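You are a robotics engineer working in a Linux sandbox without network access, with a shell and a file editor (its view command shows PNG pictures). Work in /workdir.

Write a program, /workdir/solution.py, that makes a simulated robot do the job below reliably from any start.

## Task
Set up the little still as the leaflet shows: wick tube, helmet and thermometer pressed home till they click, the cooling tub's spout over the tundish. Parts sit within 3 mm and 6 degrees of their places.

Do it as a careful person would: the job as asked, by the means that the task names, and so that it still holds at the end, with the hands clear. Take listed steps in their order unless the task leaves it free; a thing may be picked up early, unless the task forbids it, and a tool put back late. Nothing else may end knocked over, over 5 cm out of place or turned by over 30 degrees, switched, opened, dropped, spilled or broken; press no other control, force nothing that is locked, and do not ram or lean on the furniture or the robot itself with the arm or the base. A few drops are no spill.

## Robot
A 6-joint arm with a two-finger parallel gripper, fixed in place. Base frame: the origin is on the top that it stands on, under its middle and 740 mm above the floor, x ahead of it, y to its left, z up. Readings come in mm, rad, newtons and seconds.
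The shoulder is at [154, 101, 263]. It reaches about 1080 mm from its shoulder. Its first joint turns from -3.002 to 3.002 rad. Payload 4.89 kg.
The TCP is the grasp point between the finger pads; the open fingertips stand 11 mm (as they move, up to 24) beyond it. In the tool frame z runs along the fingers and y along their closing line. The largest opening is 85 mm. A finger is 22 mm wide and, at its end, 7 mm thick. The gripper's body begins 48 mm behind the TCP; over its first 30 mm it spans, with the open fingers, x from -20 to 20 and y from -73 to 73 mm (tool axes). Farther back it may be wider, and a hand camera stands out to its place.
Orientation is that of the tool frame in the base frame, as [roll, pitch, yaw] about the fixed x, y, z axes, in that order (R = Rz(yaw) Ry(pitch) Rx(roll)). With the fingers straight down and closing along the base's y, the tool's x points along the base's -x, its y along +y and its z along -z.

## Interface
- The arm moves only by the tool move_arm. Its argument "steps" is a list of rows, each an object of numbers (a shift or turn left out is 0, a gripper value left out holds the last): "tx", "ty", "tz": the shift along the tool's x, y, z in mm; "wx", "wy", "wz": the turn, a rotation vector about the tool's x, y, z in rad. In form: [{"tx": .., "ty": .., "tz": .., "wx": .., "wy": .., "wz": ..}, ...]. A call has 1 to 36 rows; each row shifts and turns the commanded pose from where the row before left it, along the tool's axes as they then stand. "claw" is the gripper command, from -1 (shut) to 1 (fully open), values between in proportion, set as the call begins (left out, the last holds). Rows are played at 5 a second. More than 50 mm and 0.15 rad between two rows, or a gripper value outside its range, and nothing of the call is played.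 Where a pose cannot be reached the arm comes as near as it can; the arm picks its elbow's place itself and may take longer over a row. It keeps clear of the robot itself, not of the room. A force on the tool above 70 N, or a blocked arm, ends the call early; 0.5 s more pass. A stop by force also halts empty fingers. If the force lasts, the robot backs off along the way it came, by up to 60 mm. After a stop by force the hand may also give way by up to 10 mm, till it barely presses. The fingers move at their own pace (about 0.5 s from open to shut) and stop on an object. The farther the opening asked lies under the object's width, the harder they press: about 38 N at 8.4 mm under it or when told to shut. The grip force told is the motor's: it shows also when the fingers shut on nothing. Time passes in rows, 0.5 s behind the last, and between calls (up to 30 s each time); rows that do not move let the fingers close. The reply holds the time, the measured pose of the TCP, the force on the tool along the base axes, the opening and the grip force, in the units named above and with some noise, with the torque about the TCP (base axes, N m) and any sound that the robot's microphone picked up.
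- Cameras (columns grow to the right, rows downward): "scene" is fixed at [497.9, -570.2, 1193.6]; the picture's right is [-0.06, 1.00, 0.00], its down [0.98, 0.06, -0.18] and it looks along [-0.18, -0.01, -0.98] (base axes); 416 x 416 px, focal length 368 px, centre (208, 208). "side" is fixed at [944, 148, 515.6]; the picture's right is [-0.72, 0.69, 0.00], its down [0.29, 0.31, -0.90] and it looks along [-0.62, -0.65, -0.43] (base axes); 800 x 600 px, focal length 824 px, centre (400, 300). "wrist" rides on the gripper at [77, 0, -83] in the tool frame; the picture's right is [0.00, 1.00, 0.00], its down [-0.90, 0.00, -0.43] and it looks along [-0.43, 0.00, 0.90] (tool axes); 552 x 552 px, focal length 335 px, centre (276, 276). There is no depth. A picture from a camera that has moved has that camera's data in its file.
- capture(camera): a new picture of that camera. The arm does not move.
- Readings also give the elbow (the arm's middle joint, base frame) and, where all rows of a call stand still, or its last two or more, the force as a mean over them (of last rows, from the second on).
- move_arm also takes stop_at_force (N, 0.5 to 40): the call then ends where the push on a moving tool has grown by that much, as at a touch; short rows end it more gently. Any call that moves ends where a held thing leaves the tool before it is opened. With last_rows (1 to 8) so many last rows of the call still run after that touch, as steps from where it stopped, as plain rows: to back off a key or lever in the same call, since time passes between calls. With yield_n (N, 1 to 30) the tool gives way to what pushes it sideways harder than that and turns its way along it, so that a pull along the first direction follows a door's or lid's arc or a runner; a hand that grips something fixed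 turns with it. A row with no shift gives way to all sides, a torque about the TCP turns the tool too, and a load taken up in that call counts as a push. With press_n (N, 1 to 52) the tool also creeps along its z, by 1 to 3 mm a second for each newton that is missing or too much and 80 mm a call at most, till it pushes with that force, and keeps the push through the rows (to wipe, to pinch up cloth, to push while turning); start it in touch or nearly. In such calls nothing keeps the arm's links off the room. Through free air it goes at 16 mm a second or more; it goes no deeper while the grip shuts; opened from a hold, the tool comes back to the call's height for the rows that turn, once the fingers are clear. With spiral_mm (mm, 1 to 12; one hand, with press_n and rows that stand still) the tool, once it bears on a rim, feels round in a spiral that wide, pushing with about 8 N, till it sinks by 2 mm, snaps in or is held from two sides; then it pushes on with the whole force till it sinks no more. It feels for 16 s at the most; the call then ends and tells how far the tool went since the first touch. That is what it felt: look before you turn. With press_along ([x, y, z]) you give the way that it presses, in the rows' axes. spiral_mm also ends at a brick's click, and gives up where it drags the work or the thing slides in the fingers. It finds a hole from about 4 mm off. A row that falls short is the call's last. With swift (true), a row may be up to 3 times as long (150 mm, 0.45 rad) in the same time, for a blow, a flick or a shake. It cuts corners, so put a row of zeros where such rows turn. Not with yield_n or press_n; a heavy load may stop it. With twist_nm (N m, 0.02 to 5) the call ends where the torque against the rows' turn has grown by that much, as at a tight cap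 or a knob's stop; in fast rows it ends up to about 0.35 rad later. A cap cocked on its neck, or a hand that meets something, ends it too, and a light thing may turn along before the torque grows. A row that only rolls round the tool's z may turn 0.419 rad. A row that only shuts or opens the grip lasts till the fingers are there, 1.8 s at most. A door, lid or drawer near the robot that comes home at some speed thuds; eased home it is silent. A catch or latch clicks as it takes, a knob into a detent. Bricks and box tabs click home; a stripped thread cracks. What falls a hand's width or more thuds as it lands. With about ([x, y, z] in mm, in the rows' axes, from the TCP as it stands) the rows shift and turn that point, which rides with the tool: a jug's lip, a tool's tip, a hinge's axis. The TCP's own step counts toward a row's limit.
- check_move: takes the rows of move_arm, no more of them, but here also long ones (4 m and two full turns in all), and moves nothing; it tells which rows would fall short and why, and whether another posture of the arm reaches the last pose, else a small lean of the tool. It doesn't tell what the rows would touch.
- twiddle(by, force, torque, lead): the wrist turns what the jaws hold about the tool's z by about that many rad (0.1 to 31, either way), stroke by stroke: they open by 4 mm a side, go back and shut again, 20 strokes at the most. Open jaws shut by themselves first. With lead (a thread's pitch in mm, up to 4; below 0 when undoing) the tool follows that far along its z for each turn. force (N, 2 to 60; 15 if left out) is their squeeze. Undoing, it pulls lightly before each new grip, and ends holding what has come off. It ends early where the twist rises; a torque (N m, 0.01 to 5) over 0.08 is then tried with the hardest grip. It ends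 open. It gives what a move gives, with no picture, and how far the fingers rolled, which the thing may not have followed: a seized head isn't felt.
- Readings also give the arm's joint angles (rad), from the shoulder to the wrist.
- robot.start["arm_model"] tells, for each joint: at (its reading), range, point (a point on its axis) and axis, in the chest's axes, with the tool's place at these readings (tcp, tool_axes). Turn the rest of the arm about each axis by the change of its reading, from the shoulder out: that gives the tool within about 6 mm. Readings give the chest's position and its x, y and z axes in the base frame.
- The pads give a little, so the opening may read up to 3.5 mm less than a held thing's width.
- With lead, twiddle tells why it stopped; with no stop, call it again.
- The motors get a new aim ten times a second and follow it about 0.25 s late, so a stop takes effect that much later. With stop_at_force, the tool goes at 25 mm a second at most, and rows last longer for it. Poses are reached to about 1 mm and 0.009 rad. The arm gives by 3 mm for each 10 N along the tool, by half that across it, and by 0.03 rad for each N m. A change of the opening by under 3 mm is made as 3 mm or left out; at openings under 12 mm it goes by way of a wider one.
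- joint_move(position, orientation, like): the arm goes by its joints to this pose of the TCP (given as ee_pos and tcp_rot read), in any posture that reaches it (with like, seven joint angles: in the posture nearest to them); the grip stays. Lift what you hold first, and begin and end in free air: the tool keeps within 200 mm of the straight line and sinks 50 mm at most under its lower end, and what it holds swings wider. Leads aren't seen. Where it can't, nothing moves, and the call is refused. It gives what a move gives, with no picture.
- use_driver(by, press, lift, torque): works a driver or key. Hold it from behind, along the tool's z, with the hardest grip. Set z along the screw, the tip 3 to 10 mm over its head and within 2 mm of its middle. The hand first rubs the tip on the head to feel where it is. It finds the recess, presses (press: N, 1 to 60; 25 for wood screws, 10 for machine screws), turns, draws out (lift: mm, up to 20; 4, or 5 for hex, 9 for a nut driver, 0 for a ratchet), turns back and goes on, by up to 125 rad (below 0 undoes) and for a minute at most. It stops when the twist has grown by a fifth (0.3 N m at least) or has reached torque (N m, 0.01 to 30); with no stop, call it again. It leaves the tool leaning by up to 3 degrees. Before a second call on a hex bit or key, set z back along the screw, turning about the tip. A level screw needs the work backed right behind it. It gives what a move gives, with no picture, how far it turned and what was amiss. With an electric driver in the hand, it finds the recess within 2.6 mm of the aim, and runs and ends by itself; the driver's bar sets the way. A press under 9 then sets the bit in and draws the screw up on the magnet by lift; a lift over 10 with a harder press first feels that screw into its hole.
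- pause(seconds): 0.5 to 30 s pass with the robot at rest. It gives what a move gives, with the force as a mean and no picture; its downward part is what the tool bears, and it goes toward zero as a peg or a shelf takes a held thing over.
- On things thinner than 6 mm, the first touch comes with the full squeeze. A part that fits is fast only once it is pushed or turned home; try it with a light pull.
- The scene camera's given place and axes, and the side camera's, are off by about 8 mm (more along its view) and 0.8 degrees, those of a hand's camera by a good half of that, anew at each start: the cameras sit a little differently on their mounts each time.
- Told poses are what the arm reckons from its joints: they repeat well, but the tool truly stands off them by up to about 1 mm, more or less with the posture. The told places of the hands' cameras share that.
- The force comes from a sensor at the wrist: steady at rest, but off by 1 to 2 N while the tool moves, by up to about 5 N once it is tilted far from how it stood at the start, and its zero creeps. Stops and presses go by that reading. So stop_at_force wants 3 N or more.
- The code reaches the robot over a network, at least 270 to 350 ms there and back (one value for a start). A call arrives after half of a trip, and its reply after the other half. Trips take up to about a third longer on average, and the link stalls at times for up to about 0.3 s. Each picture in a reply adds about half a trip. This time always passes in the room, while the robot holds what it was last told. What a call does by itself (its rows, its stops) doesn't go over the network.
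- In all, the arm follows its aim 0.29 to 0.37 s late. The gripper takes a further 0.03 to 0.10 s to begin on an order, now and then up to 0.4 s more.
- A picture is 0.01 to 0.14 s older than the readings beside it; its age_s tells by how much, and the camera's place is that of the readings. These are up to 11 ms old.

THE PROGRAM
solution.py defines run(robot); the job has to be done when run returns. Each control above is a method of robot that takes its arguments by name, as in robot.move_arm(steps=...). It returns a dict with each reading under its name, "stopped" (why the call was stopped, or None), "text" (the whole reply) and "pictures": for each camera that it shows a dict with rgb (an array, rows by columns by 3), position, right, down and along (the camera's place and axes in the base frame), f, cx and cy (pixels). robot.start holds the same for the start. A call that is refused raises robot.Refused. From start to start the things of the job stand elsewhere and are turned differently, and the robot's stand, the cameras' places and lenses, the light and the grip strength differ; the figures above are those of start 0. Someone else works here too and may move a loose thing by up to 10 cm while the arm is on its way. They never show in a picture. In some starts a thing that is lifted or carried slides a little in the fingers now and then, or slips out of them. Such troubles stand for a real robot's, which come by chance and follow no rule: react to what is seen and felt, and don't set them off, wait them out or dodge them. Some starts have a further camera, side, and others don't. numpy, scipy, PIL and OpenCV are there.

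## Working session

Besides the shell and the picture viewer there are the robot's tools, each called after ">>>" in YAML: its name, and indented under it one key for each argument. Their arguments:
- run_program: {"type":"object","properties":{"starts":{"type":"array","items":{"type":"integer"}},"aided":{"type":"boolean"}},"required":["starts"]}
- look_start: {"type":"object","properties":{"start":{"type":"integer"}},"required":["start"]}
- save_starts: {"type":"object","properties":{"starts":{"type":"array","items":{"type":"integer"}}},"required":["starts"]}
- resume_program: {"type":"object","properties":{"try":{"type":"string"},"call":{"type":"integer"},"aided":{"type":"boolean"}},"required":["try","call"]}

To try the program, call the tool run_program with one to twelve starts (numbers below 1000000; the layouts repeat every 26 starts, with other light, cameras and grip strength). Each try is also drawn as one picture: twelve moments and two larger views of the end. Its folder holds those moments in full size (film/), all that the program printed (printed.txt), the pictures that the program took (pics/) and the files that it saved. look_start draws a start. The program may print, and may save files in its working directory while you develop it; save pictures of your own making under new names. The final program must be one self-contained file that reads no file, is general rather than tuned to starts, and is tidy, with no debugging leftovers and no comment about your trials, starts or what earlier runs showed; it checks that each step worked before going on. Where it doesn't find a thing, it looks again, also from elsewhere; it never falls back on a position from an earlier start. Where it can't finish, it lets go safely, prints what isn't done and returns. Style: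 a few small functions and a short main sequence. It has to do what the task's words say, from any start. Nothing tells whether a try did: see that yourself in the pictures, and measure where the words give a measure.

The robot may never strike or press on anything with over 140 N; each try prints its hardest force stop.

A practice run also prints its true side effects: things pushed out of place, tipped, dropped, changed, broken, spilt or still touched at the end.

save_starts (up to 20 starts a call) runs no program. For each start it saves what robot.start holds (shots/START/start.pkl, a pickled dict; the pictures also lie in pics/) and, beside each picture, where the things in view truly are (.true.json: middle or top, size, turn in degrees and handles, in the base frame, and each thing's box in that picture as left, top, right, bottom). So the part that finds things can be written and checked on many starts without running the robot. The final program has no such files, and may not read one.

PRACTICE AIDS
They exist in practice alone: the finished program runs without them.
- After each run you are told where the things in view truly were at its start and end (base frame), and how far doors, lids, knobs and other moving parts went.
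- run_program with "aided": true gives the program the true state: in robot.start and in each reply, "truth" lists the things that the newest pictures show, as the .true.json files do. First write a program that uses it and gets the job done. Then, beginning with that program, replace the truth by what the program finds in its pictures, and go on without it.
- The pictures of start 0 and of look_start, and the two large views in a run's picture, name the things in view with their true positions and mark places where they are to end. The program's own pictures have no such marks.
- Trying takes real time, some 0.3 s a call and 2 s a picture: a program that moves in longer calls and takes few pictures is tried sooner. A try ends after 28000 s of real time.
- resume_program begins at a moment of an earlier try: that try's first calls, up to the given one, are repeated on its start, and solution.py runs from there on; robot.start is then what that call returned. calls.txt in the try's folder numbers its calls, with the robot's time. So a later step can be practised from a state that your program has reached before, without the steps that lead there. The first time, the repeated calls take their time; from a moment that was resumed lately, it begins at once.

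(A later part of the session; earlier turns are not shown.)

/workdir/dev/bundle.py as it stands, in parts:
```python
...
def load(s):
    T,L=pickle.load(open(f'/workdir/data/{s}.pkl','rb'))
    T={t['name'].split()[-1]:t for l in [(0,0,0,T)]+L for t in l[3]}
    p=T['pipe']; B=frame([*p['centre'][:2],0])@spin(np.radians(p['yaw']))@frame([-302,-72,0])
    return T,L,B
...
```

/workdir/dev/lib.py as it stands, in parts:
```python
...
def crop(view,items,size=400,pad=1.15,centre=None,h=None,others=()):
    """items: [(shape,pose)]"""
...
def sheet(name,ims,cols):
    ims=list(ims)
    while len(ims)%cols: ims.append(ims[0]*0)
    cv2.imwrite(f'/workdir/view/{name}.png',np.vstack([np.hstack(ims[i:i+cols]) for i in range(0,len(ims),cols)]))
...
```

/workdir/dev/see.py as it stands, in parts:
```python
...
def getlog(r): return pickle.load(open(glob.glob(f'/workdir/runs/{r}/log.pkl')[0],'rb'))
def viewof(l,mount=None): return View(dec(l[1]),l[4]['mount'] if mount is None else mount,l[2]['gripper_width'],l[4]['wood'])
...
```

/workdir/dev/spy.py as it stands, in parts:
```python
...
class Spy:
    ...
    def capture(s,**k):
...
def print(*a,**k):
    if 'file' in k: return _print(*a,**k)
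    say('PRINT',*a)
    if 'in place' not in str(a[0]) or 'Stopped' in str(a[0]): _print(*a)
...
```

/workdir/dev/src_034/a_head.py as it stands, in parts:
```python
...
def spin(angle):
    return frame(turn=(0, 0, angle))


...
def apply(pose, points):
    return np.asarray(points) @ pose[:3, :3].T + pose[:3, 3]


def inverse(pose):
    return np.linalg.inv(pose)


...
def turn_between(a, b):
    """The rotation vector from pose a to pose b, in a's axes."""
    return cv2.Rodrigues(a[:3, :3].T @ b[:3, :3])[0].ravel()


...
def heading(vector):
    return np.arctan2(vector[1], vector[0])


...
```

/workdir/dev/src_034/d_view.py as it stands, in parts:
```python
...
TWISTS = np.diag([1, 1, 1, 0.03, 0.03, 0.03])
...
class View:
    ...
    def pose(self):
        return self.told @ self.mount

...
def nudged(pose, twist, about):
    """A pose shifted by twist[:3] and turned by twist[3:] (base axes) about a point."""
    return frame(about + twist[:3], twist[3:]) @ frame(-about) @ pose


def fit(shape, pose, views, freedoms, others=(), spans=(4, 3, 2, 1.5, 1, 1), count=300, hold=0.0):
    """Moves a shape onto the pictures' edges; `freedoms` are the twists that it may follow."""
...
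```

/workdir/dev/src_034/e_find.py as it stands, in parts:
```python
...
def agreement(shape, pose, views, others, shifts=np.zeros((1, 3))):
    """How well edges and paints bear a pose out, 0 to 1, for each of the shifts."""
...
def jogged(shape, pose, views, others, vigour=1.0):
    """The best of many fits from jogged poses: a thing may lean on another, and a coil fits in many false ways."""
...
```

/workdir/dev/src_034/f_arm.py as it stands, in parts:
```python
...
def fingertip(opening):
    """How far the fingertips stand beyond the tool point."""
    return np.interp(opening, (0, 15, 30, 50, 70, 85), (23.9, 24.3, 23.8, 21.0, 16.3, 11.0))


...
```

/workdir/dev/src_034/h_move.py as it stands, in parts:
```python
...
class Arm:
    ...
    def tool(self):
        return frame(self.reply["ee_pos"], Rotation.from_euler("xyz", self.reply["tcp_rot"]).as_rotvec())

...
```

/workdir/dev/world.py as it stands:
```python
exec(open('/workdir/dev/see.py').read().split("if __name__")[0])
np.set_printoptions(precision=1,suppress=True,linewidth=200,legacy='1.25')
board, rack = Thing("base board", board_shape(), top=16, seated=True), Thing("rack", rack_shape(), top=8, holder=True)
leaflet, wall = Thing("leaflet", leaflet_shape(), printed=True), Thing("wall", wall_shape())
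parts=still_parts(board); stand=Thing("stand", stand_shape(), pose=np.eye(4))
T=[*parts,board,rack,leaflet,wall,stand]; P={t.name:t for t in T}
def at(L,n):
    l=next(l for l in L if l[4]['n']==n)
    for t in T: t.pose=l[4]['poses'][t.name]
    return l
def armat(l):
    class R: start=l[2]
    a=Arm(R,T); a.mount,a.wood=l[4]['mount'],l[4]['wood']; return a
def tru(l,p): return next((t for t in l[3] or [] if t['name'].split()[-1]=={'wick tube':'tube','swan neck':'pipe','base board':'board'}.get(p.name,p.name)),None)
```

```bash
cd /workdir && sed -n '45,120p' runs/034_start178/trace.txt | cut -c1-260; ls runs/034_start178 runs/034_start178/film; cat dev/see.py
```

```text
#104   press clicked True sank [-0.4 -0.1 -0.9] calls 4 F [-1.2  3.6 19.1]
#108   seat True [-0.2  0.3  0.1] F [-0.5 -0.9  4.5]
#113   misfit wick tube 0.17 score 0.59 crown [-0.3  0.1  0.3] err [-0.1  0.2 -0.2] tilt 0.7/0
#113   sighted wick tube [0. 0.] + [ 0.1 -0. ]
#113 PRINT wick tube: in place
#113 == trivet 286.7 try 0 err [-0.3  0.5  0. ] tilt 0.0/0 yaw 0.3
#113   plan_move cost 0.7 w 14.5 lift 14 lean 0/0 at [ 255.2 -865.7   80.3]
#117   locate 0.51 moved [0.7 0.4 0. ] err [0.3 0.9 0. ] tilt 0.0/0 yaw 0.1
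#123   locate 0.36 moved [0. 0. 0.] err [0.3 0.9 0. ] tilt 0.0/0 yaw 0.1
#129   locate 0.41 moved [-0.   0.4  0. ] err [0.3 1.4 0. ] tilt 0.0/0 yaw -0.2
#130   take width 12.8 F [ 0.1 -0.2 -2.5]
#137    MOVE trivet:follow<settle<travel<put<move_home [] wrist_force: [0.0, 0.8, 3.3] | gripper_width: 14.1 | stops so far: 1, the hardest at 76 N | stopped in row 2: the force on the tool passed its limit at 76 N (the readings are from after the stop)
#137   put TROUBLE the arm was stopped: stopped in row 2: the force on the tool passed its limit at 76 N (the readings are from after the stop); the commanded pose is now the measured one
#137 PRINT trivet: the arm was stopped: stopped in row 2: the force on the tool passed its limit at 76 N (the readings are from after the stop); the commanded pose is now the measured one
#140   set_down TROUBLE the arm has fallen short
#143   let_go 
#145    TRUTH MOVED trivet [255.0, -909.0, 35.0] [240.0, -874.0, 36.0] 69
#145    TRUTH MOVED boiler [240.0, -738.0, 36.0] [240.0, -719.0, 36.0] 0
#149   lose_moved LOST ['trivet']
#149   identify found [('trivet', 0.6)] missing []
#149   find_nearby trivet err [-0.4  1.3  0.7] tilt 68.8/69
#149   recheck 
#159   jogged 0.59 -> 0.59 tilt 68 -> 68 at [ 239.5 -872.5   36.4]
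#159   study trivet err [-0.5  1.5  0.4] tilt 68.2/69
#159 == trivet 389.7 try 1 err [-0.5  1.5  0.4] tilt 68.2/69
#159   plan_move None 23s
#159   plan_regrip cost 11.4 lean 22/21 to [ 270.4 -870.9   81.3] tilt 69
#167   locate 0.59 moved [-0.3 -1.1  0. ] err [-0.7  0.4  0.4] tilt 68.2/69
#173   locate 0.50 moved [0.4 0.8 0.3] err [-0.7  1.1  0.2] tilt 68.9/69
#179   locate 0.49 moved [0.5 0.2 0. ] err [-0.3  1.3  0.2] tilt 68.9/69
#180   take width 9.0 F [-0.3 -1.1 -1.1]
#186   set_down 
#197   jogged 0.60 -> 0.60 tilt 68 -> 68 at [ 254.3 -907.    36.2]
#197   study trivet err [-0.7  1.   0.2] tilt 68.3/69
#197 == trivet 501.4 try 2 err [-0.7  1.   0.2] tilt 68.3/69
#197   plan_move cost 8.9 w 14.5 lift 14 lean 26/45 at [ 296.7 -862.8   51.7]
#203   locate 0.61 moved [ 0.  -0.1  0. ] err [-0.7  0.9  0.2] tilt 68.3/69
#205   locate 0.51 moved [ 0.1 -0.1 -0.1] err [-0.7  0.8  0.2] tilt 68.3/69
#209   locate 0.40 moved [-0.5  0.7  0. ] err [ 0.8  0.7 -1.8] tilt 68.3/69
#210   take width 12.8 F [-0.5 -1.  -1.3]
#216   check_hold 0.10 d [0. 0. 0.] [0. 0. 0.] err [ 0.7 -1.1  2.6] tilt 0.3/1 yaw 4.0
#216   sighted base board [-0.7 -0.4] + [-0.2 -0.2]
#222    MOVE trivet:lower<seat<put<move_home ['press_n'] wrist_force: [1.7, 0.2, 8.4] | gripper_width: 11.5 | stops so far: 1, the hardest at 76 N
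#223    MOVE trivet:lower<seat<put<move_home ['press_n', 'spiral_mm'] wrist_force: [0.3, 0.2, 2.9] | gripper_width: 11.2 | the tool went since the first touch: [2.2, 0.0, -7.6] | stops so far: 1, the hardest at 76 N | stopped in row 8: it sank and bears again,
#223   lower False [3.  0.2 3.1] F [0.7 1.  3.1]
#223   seat False [3.  0.2 3.1] F [0.7 1.  3.1]
#226   check_hold 0.05 d [0. 0. 0.] [0. 0. 0.] err [ 0.4 -1.8  4.6] tilt 0.0/1 yaw 5.1
#226   sighted base board [-0.6 -0.6] + [-0.1 -0.2]
#232    MOVE trivet:lower<seat<put<move_home ['press_n'] wrist_force: [-1.1, 0.4, 9.2] | gripper_width: 11.2 | stops so far: 1, the hardest at 76 N
#233    MOVE trivet:lower<seat<put<move_home ['press_n', 'spiral_mm'] wrist_force: [-0.4, -0.8, 0.9] | gripper_width: 11.2 | the tool went since the first touch: [2.4, 1.4, -8.2] | stops so far: 1, the hardest at 76 N | stopped in row 8: it sank and bears agai
#233   lower False [2.9 1.2 3.5] F [-0.4 -0.2  1.3]
#233   seat False [2.9 1.2 3.5] F [-0.4 -0.2  1.3]
#236   check_hold 0.08 d [0. 0. 0.] [0. 0. 0.] err [ 1.1 -1.1  4.3] tilt 0.3/2 yaw 5.0
#236   sighted base board [-0.6 -0.9] + [-0.3 -0.1]
#242    MOVE trivet:lower<seat<put<move_home ['press_n'] wrist_force: [-1.0, 2.0, 11.2] | gripper_width: 11.2 | stops so far: 1, the hardest at 76 N
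#243    MOVE trivet:lower<seat<put<move_home ['press_n', 'spiral_mm'] wrist_force: [-0.4, -0.8, 2.0] | gripper_width: 11.2 | the tool went since the first touch: [-3.5, -0.2, -8.6] | stops so far: 1, the hardest at 76 N | stopped in row 8: it sank and bears ag
#243   lower False [-3.8 -0.4  3.2] F [-0.1  0.   2.2]
#243   seat False [-3.8 -0.4  3.2] F [-0.1  0.   2.2]
#246   check_hold 0.10 d [0. 0. 0.] [0. 0. 0.] err [ 0.4 -1.1  3.9] tilt 0.3/1 yaw 5.0
#246   sighted base board [-0.4 -0.6] + [-0.2 -0.2]
#252    MOVE trivet:lower<seat<put<move_home ['press_n'] wrist_force: [-0.2, -0.2, 9.2] | gripper_width: 11.2 | stops so far: 1, the hardest at 76 N
#253    MOVE trivet:lower<seat<put<move_home ['press_n', 'spiral_mm'] wrist_force: [1.1, -0.3, 3.5] | gripper_width: 11.5 | the tool went since the first touch: [2.2, 1.3, -8.1] | stops so far: 1, the hardest at 76 N | stopped in row 8: it sank and bears again
#253   lower False [2.3 0.9 3.9] F [1.2 0.1 4.1]
#253   seat False [2.3 0.9 3.9] F [1.2 0.1 4.1]
#254   put TROUBLE it does not go into its seat
#254 PRINT trivet: it does not go into its seat
#261   set_down 
#261   let_go 
#265    TRUTH MOVED trivet [289.0, -580.0, 74.0] [249.0, -907.0, 36.0] 69
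#269   find_nearby trivet err [5.4 1.2 4.1] tilt 68.4/69
#269   recheck 
#280   jogged 0.23 -> 0.60 tilt 68 -> 68 at [ 248.1 -906.3   36.5]
#280   study trivet err [-0.9  0.7  0.5] tilt 68.4/69
#280 == trivet 705.5 try 3 err [-0.9  0.7  0.5] tilt 68.4/69
#280   plan_move cost 8.0 w 14.5 lift 14 lean 26/45 at [ 293.  -864.7   51.9]
#285   locate 0.50 moved [-0.3  0.5  0. ] err [-1.2  0.7  0.5] tilt 68.4/69
runs/034_start178:
calls.txt
film
film.png
log.pkl
pics
poses.pkl
printed.txt
solution.py
trace.txt

runs/034_start178/film:
00_0s.png
01_102s.png
02_216s.png
03_445s.png
04_696s.png
05_1236s.png
06_1551s.png
07_2162s.png
08_2678s.png
09_3663s.png
10_4280s.png
11_4808s.png
# see.py run/start pattern [cols size] : sheet of the logged pictures whose tag matches
exec(open('/workdir/dev/bundle.py').read())
import re
def getlog(r): return pickle.load(open(glob.glob(f'/workdir/runs/{r}/log.pkl')[0],'rb'))
def viewof(l,mount=None): return View(dec(l[1]),l[4]['mount'] if mount is None else mount,l[2]['gripper_width'],l[4]['wood'])
if __name__=='__main__':
    L=getlog(sys.argv[1]); ims=[]; cols=int(sys.argv[3]) if len(sys.argv)>3 else 3; size=int(sys.argv[4]) if len(sys.argv)>4 else 552
    for l in L:
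        tag=f"#{l[4]['n']} {l[0]}"
        if re.search(sys.argv[2],tag): ims.append(label(cv2.resize(np.ascontiguousarray(dec(l[1])['rgb'][...,::-1]),(size,size),interpolation=cv2.INTER_AREA),tag[:60]))
    print(len(ims)); sheet('see',ims[:24],cols)
```

```bash
cd /workdir && cat dev/resume.py dev/build.sh; cat runs/034_start178/printed.txt | head -30
```

```text
def restore(robot,run_,n):
    L=pickle.load(open(f'/workdir/runs/{run_}/log.pkl','rb')); st=next(l for l in L if l[4]['n']>n)[4]; del L
    board, rack = Thing("base board", board_shape(), top=16, seated=True), Thing("rack", rack_shape(), top=8, holder=True)
    leaflet, wall = Thing("leaflet", leaflet_shape(), printed=True), Thing("wall", wall_shape())
    parts = still_parts(board)
    arm = Arm(robot, [*parts, board, rack, leaflet, wall, Thing("stand", stand_shape(), pose=np.eye(4))])
    for t in arm.things: t.pose=st['poses'][t.name]
    arm.mount,arm.wood,arm.opening=st['mount'],st['wood'],robot.start['gripper_width']; S.n=n
    if st['load']: arm.load=next(p for p in parts if p.name==st['load']); arm.in_hand=inverse(arm.tool)@arm.load.pose
    return arm,board,parts
def carry_on(run_,n,first,last):
    def go(robot):
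        arm,board,parts=restore(robot,run_,n); names=[p.name for p in parts]
        for p in parts[:names.index(first)]: p.seated=True
        assemble(arm,parts[:names.index(last)+1],board)
    return go
#!/bin/bash
# build.sh [extra files]: concatenates src/*.py (+extras) into solution.py
cd /workdir; cat src/*.py "$@" | python -c "import sys; open('solution.py','w').write(sys.stdin.read().rstrip()+'\n')"; python -m py_compile solution.py && wc -l solution.py
trivet: the arm was stopped: stopped in row 2: the force on the tool passed its limit at 76 N (the readings are from after the stop); the commanded pose is now the measured one
trivet: it does not go into its seat
trivet: it slipped out of the fingers
boiler: it is not where it was
Stopped, as the helmet is nowhere in sight. Not done: helmet, flask, tundish, tub, worm, swan neck, thermometer.
```

View /workdir/runs/034_start178/film.png

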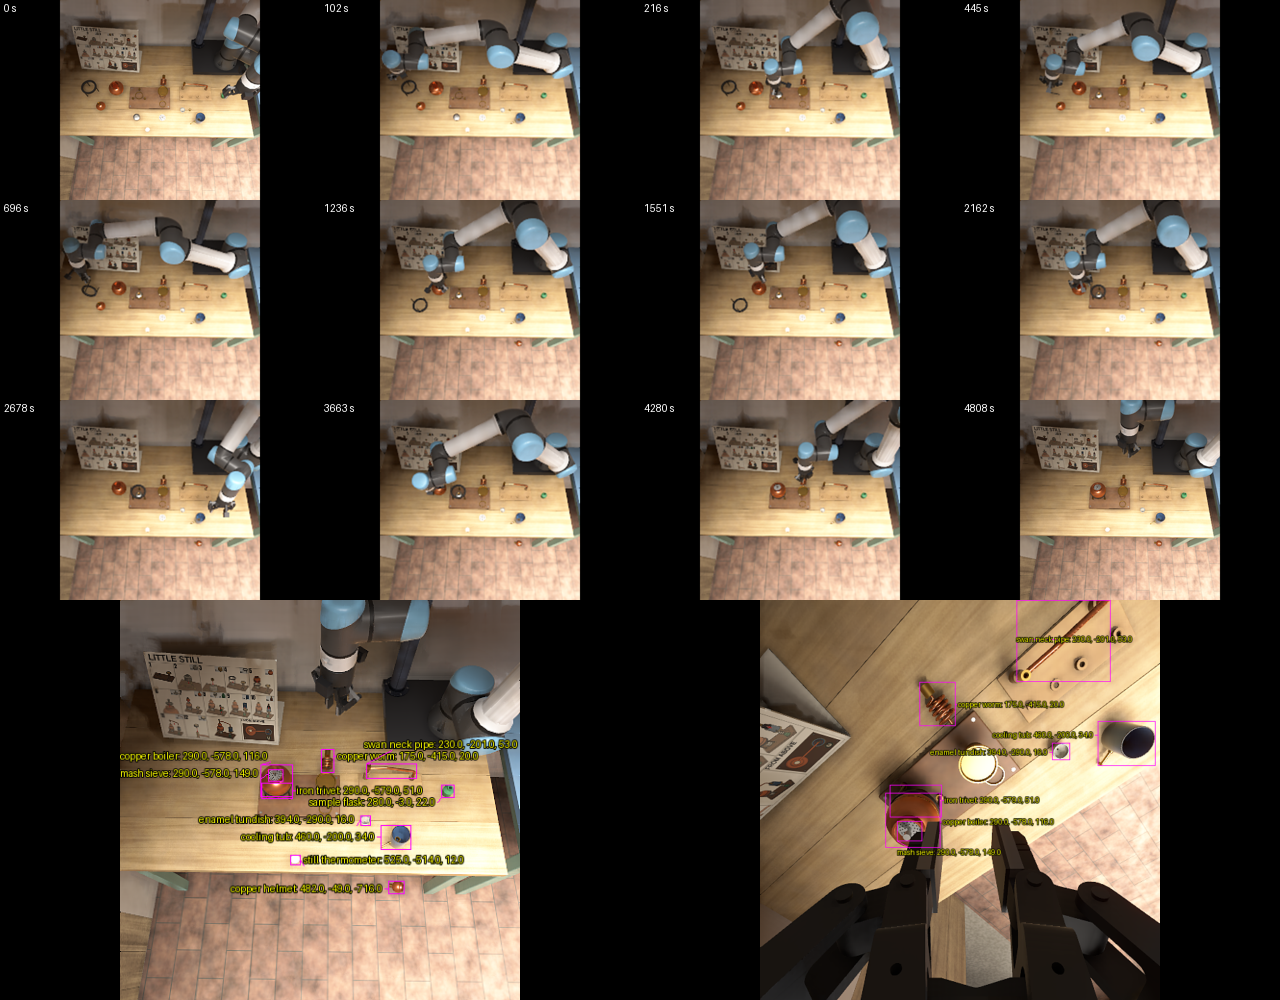

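```bash
cd /workdir && cat > solution.py <<'EOF'
from PIL import Image
def run(robot):
    print(robot.start['text'][:900])
    for cam in ('scene','wrist'):
        c=robot.capture(camera=cam)
        Image.fromarray(c['pictures'][cam]['rgb']).save(cam+'.png')
    for t in c.get('truth',[]): print(t['name'],t['centre'],t['tilt'])
EOF
```

```text
(no output)
```

>>> resume_program:
  try: "034_start178"
  call: 136
  aided: true

```text
start 178: the program ran to its end; ended at 332 s after 2 calls; force stops 0; side effects: lt trivet is still touched; picture: runs/035_start178/film.png
truly, at the start (base frame, mm): spirit burner middle [442.0, -588.0, 16.0], turned -71.0 degrees; iron trivet middle [255.0, -909.0, 35.0], turned -1.0 degrees; copper boiler middle [240.0, -738.0, 36.0], turned 66.0 degrees; mash sieve middle [440.0, -421.0, 16.0], turned -23.0 degrees; sample flask middle [280.0, -3.0, 22.0], turned 62.0 degrees; enamel tundish middle [394.0, -290.0, 16.0], turned -178.0 degrees; cooling tub middle [460.0, -200.0, 34.0], turned 27.0 degrees; copper worm middle [175.0, -415.0, 20.0], turned -93.0 degrees; swan neck pipe middle [230.0, -201.0, 53.0], turned 90.0 degrees; brass wick tube middle [384.0, -239.0, 10.0], turned -128.0 degrees; copper helmet middle [372.0, -826.0, 35.0], turned -140.0 degrees; still thermometer middle [525.0, -514.0, 12.0], turned -157.0 degrees
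truly, at the end (base frame, mm): spirit burner middle [290.0, -579.0, 32.0], turned -86.0 degrees; iron trivet middle [303.0, -560.0, 59.0], turned -30.0 degrees; copper boiler middle [239.0, -716.0, 36.0], turned 82.0 degrees; mash sieve middle [440.0, -421.0, 16.0], turned -23.0 degrees; sample flask middle [280.0, -3.0, 22.0], turned 62.0 degrees; enamel tundish middle [394.0, -290.0, 16.0], turned -178.0 degrees; cooling tub middle [460.0, -200.0, 34.0], turned 27.0 degrees; copper worm middle [175.0, -415.0, 20.0], turned -93.0 degrees; swan neck pipe middle [230.0, -201.0, 53.0], turned 90.0 degrees; brass wick tube middle [290.0, -579.0, 52.0], turned -127.0 degrees; copper helmet middle [372.0, -826.0, 35.0], turned -140.0 degrees; still thermometer middle [525.0, -514.0, 12.0], turned -157.0 degrees; leaflet middle [-6.0, -794.0, 133.0], turned 86.0 degrees
time: 330.2
ee_pos: [312.4, -543.1, 129.5]
tcp_rot: [3.133, 0.005, 2.618]
wrist_force: [5.8, 13.7, 60.7]
torque: [0.58, -0.34, -0.04]
gripper_width: 14.1
grip_force: 44.1
joint angles: [-1.365, 0.485, 0.0, 1.838, 2.32, 1.562, -0.841]
elbow: [107.2, -193.0, 638.9]
joints allow a turn about the tool's z of: [3.84, -2.094]
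chest position: [-0.2, 0.1, 263.1]
chest axes: [[1.0, 0.0, 0.0006], [0.0, 1.0, -0.0011], [-0.0006, 0.0011, 1.0]]
spirit burner [290.0, -579.0, 32.0] 0
iron trivet [303.0, -560.0, 59.0] 34
copper boiler [239.0, -716.0, 36.0] 0
mash sieve [440.0, -421.0, 16.0] 0
sample flask [280.0, -3.0, 22.0] 0
enamel tundish [394.0, -290.0, 16.0] 0
cooling tub [460.0, -200.0, 34.0] 0
copper worm [175.0, -415.0, 20.0] 90
swan neck pipe [230.0, -201.0, 53.0] 0
brass wick tube [290.0, -579.0, 52.0] 0
copper helmet [372.0, -826.0, 35.0] 0
still thermometer [525.0, -514.0, 12.0] 0
leaflet [-6.0, -794.0, 133.0] 0
```

>>> resume_program:
  try: "034_start178"
  call: 131
  aided: true

```text
start 178: the program ran to its end; ended at 320 s after 2 calls; force stops 0; side effects: lt trivet is still touched; picture: runs/036_start178/film.png
truly, at the start (base frame, mm): spirit burner middle [442.0, -588.0, 16.0], turned -71.0 degrees; iron trivet middle [255.0, -909.0, 35.0], turned -1.0 degrees; copper boiler middle [240.0, -738.0, 36.0], turned 66.0 degrees; mash sieve middle [440.0, -421.0, 16.0], turned -23.0 degrees; sample flask middle [280.0, -3.0, 22.0], turned 62.0 degrees; enamel tundish middle [394.0, -290.0, 16.0], turned -178.0 degrees; cooling tub middle [460.0, -200.0, 34.0], turned 27.0 degrees; copper worm middle [175.0, -415.0, 20.0], turned -93.0 degrees; swan neck pipe middle [230.0, -201.0, 53.0], turned 90.0 degrees; brass wick tube middle [384.0, -239.0, 10.0], turned -128.0 degrees; copper helmet middle [372.0, -826.0, 35.0], turned -140.0 degrees; still thermometer middle [525.0, -514.0, 12.0], turned -157.0 degrees
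truly, at the end (base frame, mm): spirit burner middle [290.0, -579.0, 32.0], turned -86.0 degrees; iron trivet middle [255.0, -885.0, 43.0], turned -1.0 degrees; copper boiler middle [240.0, -738.0, 36.0], turned 66.0 degrees; mash sieve middle [440.0, -421.0, 16.0], turned -23.0 degrees; sample flask middle [280.0, -3.0, 22.0], turned 62.0 degrees; enamel tundish middle [394.0, -290.0, 16.0], turned -178.0 degrees; cooling tub middle [460.0, -200.0, 34.0], turned 27.0 degrees; copper worm middle [175.0, -415.0, 20.0], turned -93.0 degrees; swan neck pipe middle [230.0, -201.0, 53.0], turned 90.0 degrees; copper helmet middle [372.0, -826.0, 35.0], turned -140.0 degrees; still thermometer middle [525.0, -514.0, 12.0], turned -157.0 degrees; leaflet middle [-6.0, -794.0, 133.0], turned 86.0 degrees
time: 318.2
ee_pos: [255.5, -865.8, 114.2]
tcp_rot: [-3.138, -0.002, 3.133]
wrist_force: [0.2, -0.8, 0.7]
torque: [0.09, 0.04, -0.02]
gripper_width: 14.4
grip_force: 1.6
joint angles: [-1.499, 1.171, 0.0, 0.588, 1.763, 1.573, -1.491]
elbow: [95.2, -390.0, 428.9]
joints allow a turn about the tool's z of: [4.538, -1.571]
chest position: [-0.1, -0.1, 263.0]
chest axes: [[1.0, 0.0, 0.0], [0.0, 1.0, 0.0], [0.0, 0.0, 1.0]]
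spirit burner [290.0, -579.0, 32.0] 0
iron trivet [255.0, -885.0, 43.0] 35
copper boiler [240.0, -738.0, 36.0] 0
mash sieve [440.0, -421.0, 16.0] 0
sample flask [280.0, -3.0, 22.0] 0
enamel tundish [394.0, -290.0, 16.0] 0
cooling tub [460.0, -200.0, 34.0] 0
copper worm [175.0, -415.0, 20.0] 90
swan neck pipe [230.0, -201.0, 53.0] 0
copper helmet [372.0, -826.0, 35.0] 0
still thermometer [525.0, -514.0, 12.0] 0
leaflet [-6.0, -794.0, 133.0] 0
```

>>> resume_program:
  try: "034_start178"
  call: 132
  aided: true

```text
start 178: the program ran to its end; ended at 325 s after 2 calls; force stops 0; side effects: lt trivet is still touched; picture: runs/037_start178/film.png
truly, at the start (base frame, mm): spirit burner middle [442.0, -588.0, 16.0], turned -71.0 degrees; iron trivet middle [255.0, -909.0, 35.0], turned -1.0 degrees; copper boiler middle [240.0, -738.0, 36.0], turned 66.0 degrees; mash sieve middle [440.0, -421.0, 16.0], turned -23.0 degrees; sample flask middle [280.0, -3.0, 22.0], turned 62.0 degrees; enamel tundish middle [394.0, -290.0, 16.0], turned -178.0 degrees; cooling tub middle [460.0, -200.0, 34.0], turned 27.0 degrees; copper worm middle [175.0, -415.0, 20.0], turned -93.0 degrees; swan neck pipe middle [230.0, -201.0, 53.0], turned 90.0 degrees; brass wick tube middle [384.0, -239.0, 10.0], turned -128.0 degrees; copper helmet middle [372.0, -826.0, 35.0], turned -140.0 degrees; still thermometer middle [525.0, -514.0, 12.0], turned -157.0 degrees
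truly, at the end (base frame, mm): spirit burner middle [290.0, -579.0, 32.0], turned -86.0 degrees; iron trivet middle [303.0, -560.0, 142.0], turned -30.0 degrees; copper boiler middle [239.0, -716.0, 36.0], turned 82.0 degrees; mash sieve middle [440.0, -421.0, 16.0], turned -23.0 degrees; sample flask middle [280.0, -3.0, 22.0], turned 62.0 degrees; enamel tundish middle [394.0, -290.0, 16.0], turned -178.0 degrees; cooling tub middle [460.0, -200.0, 34.0], turned 27.0 degrees; copper worm middle [175.0, -415.0, 20.0], turned -93.0 degrees; swan neck pipe middle [230.0, -201.0, 53.0], turned 90.0 degrees; brass wick tube middle [290.0, -579.0, 52.0], turned -127.0 degrees; copper helmet middle [372.0, -826.0, 35.0], turned -140.0 degrees; still thermometer middle [525.0, -514.0, 12.0], turned -157.0 degrees; leaflet middle [-6.0, -794.0, 133.0], turned 86.0 degrees
time: 323.8
ee_pos: [311.8, -543.6, 213.3]
tcp_rot: [-3.14, 0.0, 2.616]
wrist_force: [-0.1, -0.9, -2.2]
torque: [0.19, -0.05, 0.0]
gripper_width: 13.4
grip_force: 44.1
joint angles: [-1.361, 0.361, 0.0, 1.763, 2.124, 1.571, -0.836]
elbow: [98.2, -145.0, 660.9]
joints allow a turn about the tool's z of: [3.84, -2.094]
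chest position: [-0.1, -0.1, 263.0]
chest axes: [[1.0, 0.0, 0.0], [0.0, 1.0, 0.0], [0.0, 0.0, 1.0]]
spirit burner [290.0, -579.0, 32.0] 0
iron trivet [303.0, -560.0, 142.0] 35
copper boiler [239.0, -716.0, 36.0] 0
mash sieve [440.0, -421.0, 16.0] 0
sample flask [280.0, -3.0, 22.0] 0
enamel tundish [394.0, -290.0, 16.0] 0
cooling tub [460.0, -200.0, 34.0] 0
copper worm [175.0, -415.0, 20.0] 90
swan neck pipe [230.0, -201.0, 53.0] 0
brass wick tube [290.0, -579.0, 52.0] 0
copper helmet [372.0, -826.0, 35.0] 0
still thermometer [525.0, -514.0, 12.0] 0
leaflet [-6.0, -794.0, 133.0] 0
```

```bash
cd /workdir && cat > /tmp/slips.py <<'EOF'
import sys,re,glob,pickle,os
import numpy as np
np.set_printoptions(precision=0,suppress=True,linewidth=200,legacy='1.25')
tn=lambda n:{'wick tube':'tube','swan neck':'pipe'}.get(n,n)
for d in sorted(glob.glob('/workdir/runs/0[23]*')):
    if not os.path.exists(d+'/trace.txt') or not os.path.exists(d+'/log.pkl'): continue
    tr=open(d+'/trace.txt').read()
    ev=re.findall(r'#(\d+) PRINT (.*): it slipped',tr)
    if not ev: continue
    L=pickle.load(open(d+'/log.pkl','rb'))
    for n,name in ev:
        n=int(n)
        before=[l for l in L if l[4]['n']<n][-1]
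        t0=next((t for t in before[3] or [] if t['name'].split()[-1]==tn(name)),None)
        t1=next((t for l in L if l[4]['n']>n for t in l[3] or [] if t['name'].split()[-1]==tn(name)),None)
        b=before[4]['poses']['base board']; bi=np.linalg.inv(b)
        loc=lambda t:None if t is None else (bi@np.r_[t['centre'],1])[:3]
        print(d[-12:].ljust(12),name.ljust(11),'from',loc(t0),'to',loc(t1),t1 and t1['tilt'])
EOF
python /tmp/slips.py
```

```text
/022_start82 burner      from [-250. -183.   16.] to [-195.  -87.   16.] 0
/022_start82 burner      from [-195.  -88.   16.] to [-185.  -77.   16.] 0
/022_start82 worm        from [204. -58.  20.] to [204. -67.  20.] 90
/022_start92 trivet      from [-478.  -80.   35.] to [-478.  -80.   35.] 0
/022_start92 trivet      from [-476.  -81.   35.] to [-378. -125.   35.] 180
027_start121 worm        from [ 88.  15. 207.] to [ 89.   9. 138.] 5
028_start108 worm        from [ 89.  14. 222.] to [ 86.  12. 138.] 5
029_start136 trivet      from [-121. -128.   35.] to [-150. -138.   35.] 0
031_start143 burner      from [-238. -130.   16.] to [-231. -115.   16.] 0
031_start148 tub         from [ 398. -167.   34.] to [317. -79.  22.] 90
031_start151 trivet      from [-342.  -71.   35.] to [-198.  -22.   35.] 180
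031_start151 helmet      from [-359. -209.   35.] to [  16. -854. -716.] 116
031_start153 trivet      from [-463.   29.   35.] to [-400.   74.   35.] 180
031_start153 tundish     from [361.  18.  24.] to [198. -20.  10.] 60
031_start155 worm        from [237. 247.  42.] to [225. 178.  21.] 90
034_start159 boiler      from [-248.   -1.   36.] to [-240.   -0.   36.] 0
034_start159 tub         from [  26. -177.   34.] to [ -85. -163.   22.] 90
034_start159 tub         from [ -90. -158.   22.] to [ -70. -166.   22.] 90
034_start160 trivet      from [-314.  -73.   35.] to [-260.   59.   36.] 69
034_start160 worm        from [205. -58.  21.] to [198. -62.  21.] 90
034_start163 helmet      from [-273.   82.   35.] to [-273.   82.   35.] 0
034_start164 wick tube   from [ 410. -204.   10.] to [ 174. -179.   13.] 46
034_start166 helmet      from [-329. -198.   35.] to [ 907. -917. -716.] 116
034_start178 trivet      from [-398.   56.   39.] to [-330.  -58.   35.] 180
034_start179 sieve       from [   6. -193.   16.] to [ -14. -169.   16.] 0
```

```bash
cd /workdir && cat dev/bundle.py | head -40; cat dev/lib.py; cat dev/ch.py
```

```text
exec(open('/workdir/dev/lib.py').read())
from scipy.spatial import cKDTree
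import inspect
def defaults(f): return {k:p.default for k,p in inspect.signature(f).parameters.items()}
def tune(make,par,obs,free,spans=(2,1.5,1,1),mounts=False,count=1200,prior=0.5):
    """obs: list of [pose, views, freedoms]; poses (and mounts) refitted jointly"""
    par=dict(par); n=len(free)
    for span in spans:
        jit={k:v+1e-2*np.sin(i*7.1+1) for i,(k,v) in enumerate(par.items())}
        sh=make(**jit); alt=[]
        for k in free:
            s2=make(**{**jit,k:jit[k]+1e-4}); alt.append((s2.at,None if len(s2.at)==len(sh.at) else cKDTree(s2.at)))
        own=cKDTree(sh.at)
        H=np.eye(n)*prior; g=np.zeros(n); res=[]; back=[]
        for o in obs:
            Js=[];Rs=[];Ws=[]; about=apply(o[0],sh.middle)
            for v in o[1]:
                pts,nrm=v.outline(sh,o[0],o[3] if len(o)>3 and isinstance(o[3],list) else (),count)
                if len(pts)<20: continue
                tg,w=edge_targets(v,pts,nrm,span); u=v.project(pts); r=np.sum((u-tg)*nrm,1); loc=apply(inverse(o[0]),pts)
                J=[]; i0=own.query(loc)[1]
                for at,tr in alt:
                    if tr is None: q=at[i0]
                    else: d,i=tr.query(loc); q=at[i]
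                    q=np.where((np.linalg.norm(q-loc,axis=1)<1e-2)[:,None],q,loc)
                    J.append(np.sum((v.project(apply(o[0],q))-u)*nrm,1)/1e-4)
                for tw in o[2]: J.append(np.sum((v.project(apply(nudged(np.eye(4),tw*1e-3,about),pts))-u)*nrm,1)/1e-3)
                if mounts:
                    for e in np.eye(6)*1e-3: J.append(np.sum((v.pixels(apply(inverse(v.pose@frame(e[:3],e[3:]/300)),pts))-u)*nrm,1)/1e-3)
                Js.append(np.array(J).T);Rs.append(r);Ws.append(w/(1+(r/(span/2))**2))
            if not Js: back.append(None); continue
            J=np.vstack(Js);r=np.concatenate(Rs);w=np.concatenate(Ws); res.append(r[w>.2])
            A=(J.T*w)@J; b=(J.T*w)@r; Ai=np.linalg.inv(A[n:,n:]+np.eye(len(A)-n)*.1); K=A[:n,n:]@Ai
            H+=A[:n,:n]-K@A[n:,:n]; g+=b[:n]-K@b[n:]; back.append((Ai,A[n:,:n],b[n:],about))
        st=-np.linalg.solve(H,g)
        for o,bk in zip(obs,back):
            if bk is None: continue
            e=-bk[0]@(bk[2]+bk[1]@st); k=len(o[2]); o[0]=nudged(o[0],e[:k]@o[2],bk[3])
            if mounts:
                m=o[1][0].mount@frame(e[k:k+3],e[k+3:]/300)
import pickle,sys,glob,time,json
for _f in sorted(glob.glob(__import__('os').environ.get('SRC','/workdir/src')+'/*.py')): exec(compile(open(_f).read(),_f,'exec'))
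def dec(p):
    p=dict(p)
    if p['rgb'].ndim<3: p['rgb']=cv2.imdecode(p['rgb'],1)
    return p
def toolof(r):
    T=np.eye(4); T[:3,:3]=Rotation.from_euler('xyz',r['tcp_rot']).as_matrix(); T[:3,3]=r['ee_pos']; return T
def crop(view,items,size=400,pad=1.15,centre=None,h=None,others=()):
    """items: [(shape,pose)]"""
    sh,po=items[0] if items else (None,None)
    c=view.project(apply(po,sh.middle)) if centre is None else np.array(centre,float)
    if h is None: h=max(12,sh.reach*view.scale(apply(po,sh.middle))*pad)
    k=size/2/h
    M=np.array([[k,0,size/2-k*c[0]],[0,k,size/2-k*c[1]]])
    im=np.ascontiguousarray(cv2.warpAffine(view.rgb,M,(size,size),flags=cv2.INTER_CUBIC)[...,::-1])
    for sh,po in items:
        pts,_=view.outline(sh,po,others,int(300+sh.reach*4))
        for u in (view.project(pts)-c)*k+size/2: cv2.circle(im,tuple(np.round(u).astype(int)),1,(255,255,0),-1 if size>300 else 0) if size>300 else cv2.line(im,tuple(np.round(u).astype(int)),tuple(np.round(u).astype(int)),(255,255,0))
    return im
def sheet(name,ims,cols):
    ims=list(ims)
    while len(ims)%cols: ims.append(ims[0]*0)
    cv2.imwrite(f'/workdir/view/{name}.png',np.vstack([np.hstack(ims[i:i+cols]) for i in range(0,len(ims),cols)]))
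def label(im,t): cv2.putText(im,t,(3,14),0,0.45,(0,0,0),3); cv2.putText(im,t,(3,14),0,0.45,(0,255,255),1); return im
# ch.py runs... : check_hold on the logged carry views, against the truth
exec(open('/workdir/dev/world.py').read())
for r in sys.argv[1:]:
    L=getlog(r); out=[]
    for l in L:
        if 'aim' in l[0] and l[4]['load']:
            at(L,l[4]['n']); arm=armat(l); p=P[l[4]['load']]; arm.load=p; arm.opening=l[2]['gripper_width']; arm.in_hand=inverse(arm.tool)@p.pose
            b=p.pose; t=tru(l,p); check_hold(arm,viewof(l)); d,a=apart(b,p.pose)
            if t and (d>1.2 or a>0.035 or abs(np.degrees(tilt_of(p.pose))-t['tilt'])>2.5 or abs(p.middle[2]-t['centre'][2])>1.6): out.append(f"{p.name[:5]} d{d:.1f} a{np.degrees(a):.0f} e{(p.middle-t['centre']).round(1)} t{np.degrees(tilt_of(p.pose)):.0f}/{t['tilt']}")
    print(r,' | '.join(out),flush=True)
```

```bash
cd /workdir && export OMP_NUM_THREADS=1 OPENBLAS_NUM_THREADS=1 && cat > /tmp/v1.py <<'EOF'
exec(open('/workdir/dev/world.py').read())
L=getlog('034_start178'); ims=[]
for n in (209,216,226):
    l=at(L,n); v=viewof(l); p=P['trivet']
    print(n,tru(l,p),p.middle,np.degrees(heading(p.pose[:3,0])))
    ims.append(crop(v,[(p.shape,p.pose)],552,centre=(276,276),h=276))
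    if n>209:
        for a in range(-8,9,2):
            q=p.pose@spin(np.radians(a))
            q2=fit(p.shape,q,[v],TWISTS,count=500,hold=(3,3,3,1,1,1))
            print(a,round(agreement(p.shape,q,[v],[])[0],2),round(agreement(p.shape,q2,[v],[])[0],2),apply(q2,p.shape.middle)-tru(l,p)['centre'],np.degrees(turn_between(p.pose,q2)))
sheet('see',ims,3)
EOF
python /tmp/v1.py
```

```text
209 {'name': 'iron trivet', 'centre': [253.0, -907.0, 38.0], 'size': [100.0, 98.0, 70.0], 'yaw': 89.0, 'tilt': 69, 'foot_top_z': [-23.0, 99.0]} [ 254.3 -907.2   36.2] -57.039879863275495
216 {'name': 'iron trivet', 'centre': [290.0, -578.0, 75.0], 'size': [100.0, 98.0, 70.0], 'yaw': -34.0, 'tilt': 1, 'foot_top_z': [39.0, 111.0]} [ 290.7 -579.1   77.6] -150.00355472118906
-8 0.12 0.15 [ 0.4 -1.6  3.2] [-0.1 -0.5 -6.4]
-6 0.13 0.18 [-0.3 -1.1  3.4] [ 0.8 -0.4 -6.1]
-4 0.11 0.2 [ 0.3 -0.6  3. ] [-0.9 -0.2 -4.5]
-2 0.12 0.19 [ 0.4 -0.8  3.5] [ 0.6 -0.3 -2. ]
0 0.09 0.18 [ 0.7 -2.   3.4] [ 0.5 -0.5  0.3]
2 0.08 0.09 [ 0.9 -1.2  3.3] [-0.2 -0.3  1.9]
4 0.05 0.08 [ 0.9 -1.1  3.2] [-0.4 -0.3  2.3]
6 0.05 0.1 [ 1.5 -1.7  3.5] [ 0.8 -0.4  8. ]
8 0.05 0.13 [ 1.4 -1.3  3.5] [ 0.5 -0.3 11.2]
226 {'name': 'iron trivet', 'centre': [289.0, -579.0, 74.0], 'size': [100.0, 98.0, 70.0], 'yaw': -35.0, 'tilt': 1, 'foot_top_z': [38.0, 111.0]} [ 289.4 -580.8   78.6] -149.89276786836686
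-8 0.1 0.18 [-0.6 -2.   4.2] [ 1.  -0.9 -7.3]
-6 0.12 0.2 [-0.8 -1.   4.2] [ 1.1 -0.8 -5.8]
-4 0.08 0.28 [-0.9 -0.5  4.2] [ 1.5 -0.8 -5.2]
-2 0.11 0.19 [ 0.3 -2.7  4.5] [ 1.4 -1.1 -0.8]
0 0.05 0.2 [ 0.3 -2.7  4.4] [ 1.4 -1.  -0.7]
2 0.07 0.1 [ 0.3 -1.7  4.4] [ 0.2 -0.7  1.5]
4 0.04 0.1 [ 1.3 -2.3  4.3] [-0.4 -0.6  5.8]
6 0.06 0.1 [ 1.1 -2.   4.5] [ 0.1 -0.6  9.7]
8 0.05 0.16 [ 1.1 -1.7  4.4] [ 1.4 -0.8 10.7]
```

View /workdir/view/see.png

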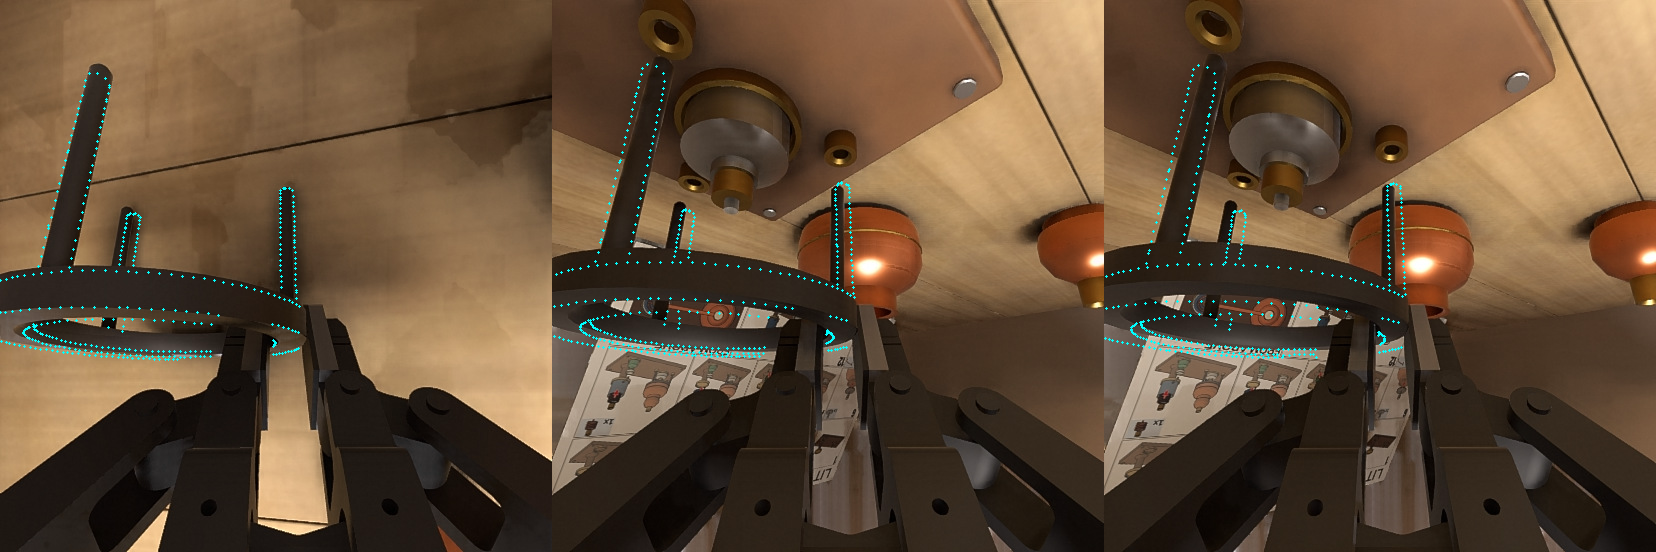

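```bash
cd /workdir && export OMP_NUM_THREADS=1 OPENBLAS_NUM_THREADS=1 && cat > /tmp/v2.py <<'EOF'
exec(open('/workdir/dev/world.py').read())
L=getlog('034_start178'); ims=[]
for n in (216,226,236):
    l=at(L,n); v=viewof(l); p=P['trivet']; arm=armat(l); tool=arm.tool
    t=time.time(); q=jogged(p.shape,p.pose,[v],[],2)
    print(n,round(agreement(p.shape,q,[v],[])[0],2),apply(q,p.shape.middle)-tru(l,p)['centre'],np.degrees(turn_between(p.pose,q)),'tool axes',np.degrees(tool[:3,:3].T@p.pose[:3,:3]@turn_between(p.pose,q)),time.time()-t)
    pads=apply(tool,(0,0,fingertip(13)-8)); print('  pad shift',tool[:3,:3].T@(apply(q@inverse(p.pose),pads)-pads), 'down in tool',-tool[2,:3]*10)
    ims.append(crop(v,[(p.shape,q)],552,centre=(276,276),h=276))
sheet('see',ims,3)
EOF
python /tmp/v2.py
```

```text
216 0.26 [-5.3 -4.2  2. ] [  6.4  -0.5 111.3] tool axes [-82.8  -1.6 -74.6] 2.338794708251953
  pad shift [ 23.4 -59.5 -24.4] down in tool [7.1 0.  7.1]
226 0.3 [-4.8 -2.6  5.1] [  3.2  -0.5 117.4] tool axes [-84.9  -0.7 -81.2] 1.7501893043518066
  pad shift [ 24.3 -63.3 -25.9] down in tool [ 7.1 -0.   7.1]
236 0.24 [-1.  -2.7  4. ] [  9.3   5.  109.9] tool axes [-84.8   2.9 -70.7] 1.6042320728302002
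  pad shift [ 21.3 -56.4 -27.6] down in tool [ 7.1 -0.   7.1]
```

```bash
cd /workdir && export OMP_NUM_THREADS=1 OPENBLAS_NUM_THREADS=1 && cat > /tmp/v2.py <<'EOF'
exec(open('/workdir/dev/world.py').read())
L=getlog('034_start178'); ims=[]
for n in (216,226,236):
    l=at(L,n); v=viewof(l); p=P['trivet']; arm=armat(l); tool=arm.tool
    pads=apply(tool,(0,0,fingertip(13)-8)); rng=np.random.default_rng(0); res=[]
    t=time.time()
    for k in range(150):
        g=nudged(p.pose,np.r_[rng.normal(size=3)*2.5,rng.normal(size=3)*0.06],pads)
        q=fit(p.shape,g,[v],TWISTS,(),(6,4,3,2,1.5,1),300,3)
        res.append((agreement(p.shape,q,[v],[])[0],k,q))
    res.sort(key=lambda r:-r[0])
    for s,k,q in res[:4]:
        print(n,k,round(s,2),apply(q,p.shape.middle)-tru(l,p)['centre'],np.degrees(turn_between(p.pose,q)),'tool axes',np.degrees(tool[:3,:3].T@p.pose[:3,:3]@turn_between(p.pose,q)),'pad shift',tool[:3,:3].T@(apply(q@inverse(p.pose),pads)-pads))
    print(time.time()-t)
    ims.append(crop(v,[(p.shape,res[0][2])],552,centre=(276,276),h=276))
sheet('see',ims,3)
EOF
python /tmp/v2.py
```

```text
216 132 0.41 [-0.   0.2  0.1] [ 1.6 -0.2 -4.5] tool axes [ 2.1 -0.6  4.3] pad shift [-0.9 -2.7  2.7]
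216 85 0.33 [-0.7  0.1  2.6] [ 0.9 -2.8 -4.4] tool axes [ 3.  -3.   3.2] pad shift [-1.3 -2.2  1. ]
216 118 0.32 [-0.5  0.1  3. ] [ 0.8 -3.1 -4.4] tool axes [ 3.2 -3.2  3.1] pad shift [-1.3 -2.   0.6]
216 2 0.32 [-3.8 -2.1 -1.2] [ 1.5 -0.8 -1.5] tool axes [ 0.2 -1.2  1.9] pad shift [-1.1 -3.3  5. ]
1.8273372650146484
226 98 0.43 [-0.7 -0.5  0.4] [ 1.5 -0.5 -5.2] tool axes [ 2.7 -0.9  4.6] pad shift [ 0.1 -2.8  4.4]
226 43 0.34 [1.3 3.4 1.2] [ 2.1  0.3 -0.8] tool axes [-0.9 -0.3  2. ] pad shift [ 4.  -4.3 -1.4]
226 25 0.34 [ 1.5 -0.1  1. ] [ 1.5 -0.1 -5.4] tool axes [ 2.8 -0.5  4.8] pad shift [ 0.7 -1.6  3. ]
226 101 0.33 [0.  0.7 0.7] [ 1.1 -0.3 -3.1] tool axes [ 1.5 -0.6  2.9] pad shift [ 1.9 -2.8  2.5]
1.8743619918823242
236 98 0.46 [ 0.  -0.3  0.7] [ 2.  -1.4 -5.2] tool axes [ 2.6 -1.9  4.8] pad shift [-0.2 -2.6  3.6]
236 101 0.35 [0.5 0.9 0.9] [ 1.5 -1.2 -3.1] tool axes [ 1.4 -1.5  3.1] pad shift [ 1.6 -2.8  2. ]
236 25 0.34 [1.9 0.2 1.2] [ 2.  -1.1 -5.5] tool axes [ 2.7 -1.6  5.1] pad shift [ 0.3 -1.8  2.3]
236 2 0.34 [-3.3 -2.4 -0.1] [ 2.1 -1.7 -2.3] tool axes [ 0.5 -2.2  2.8] pad shift [-0.8 -3.3  5.3]
2.9142372608184814
```

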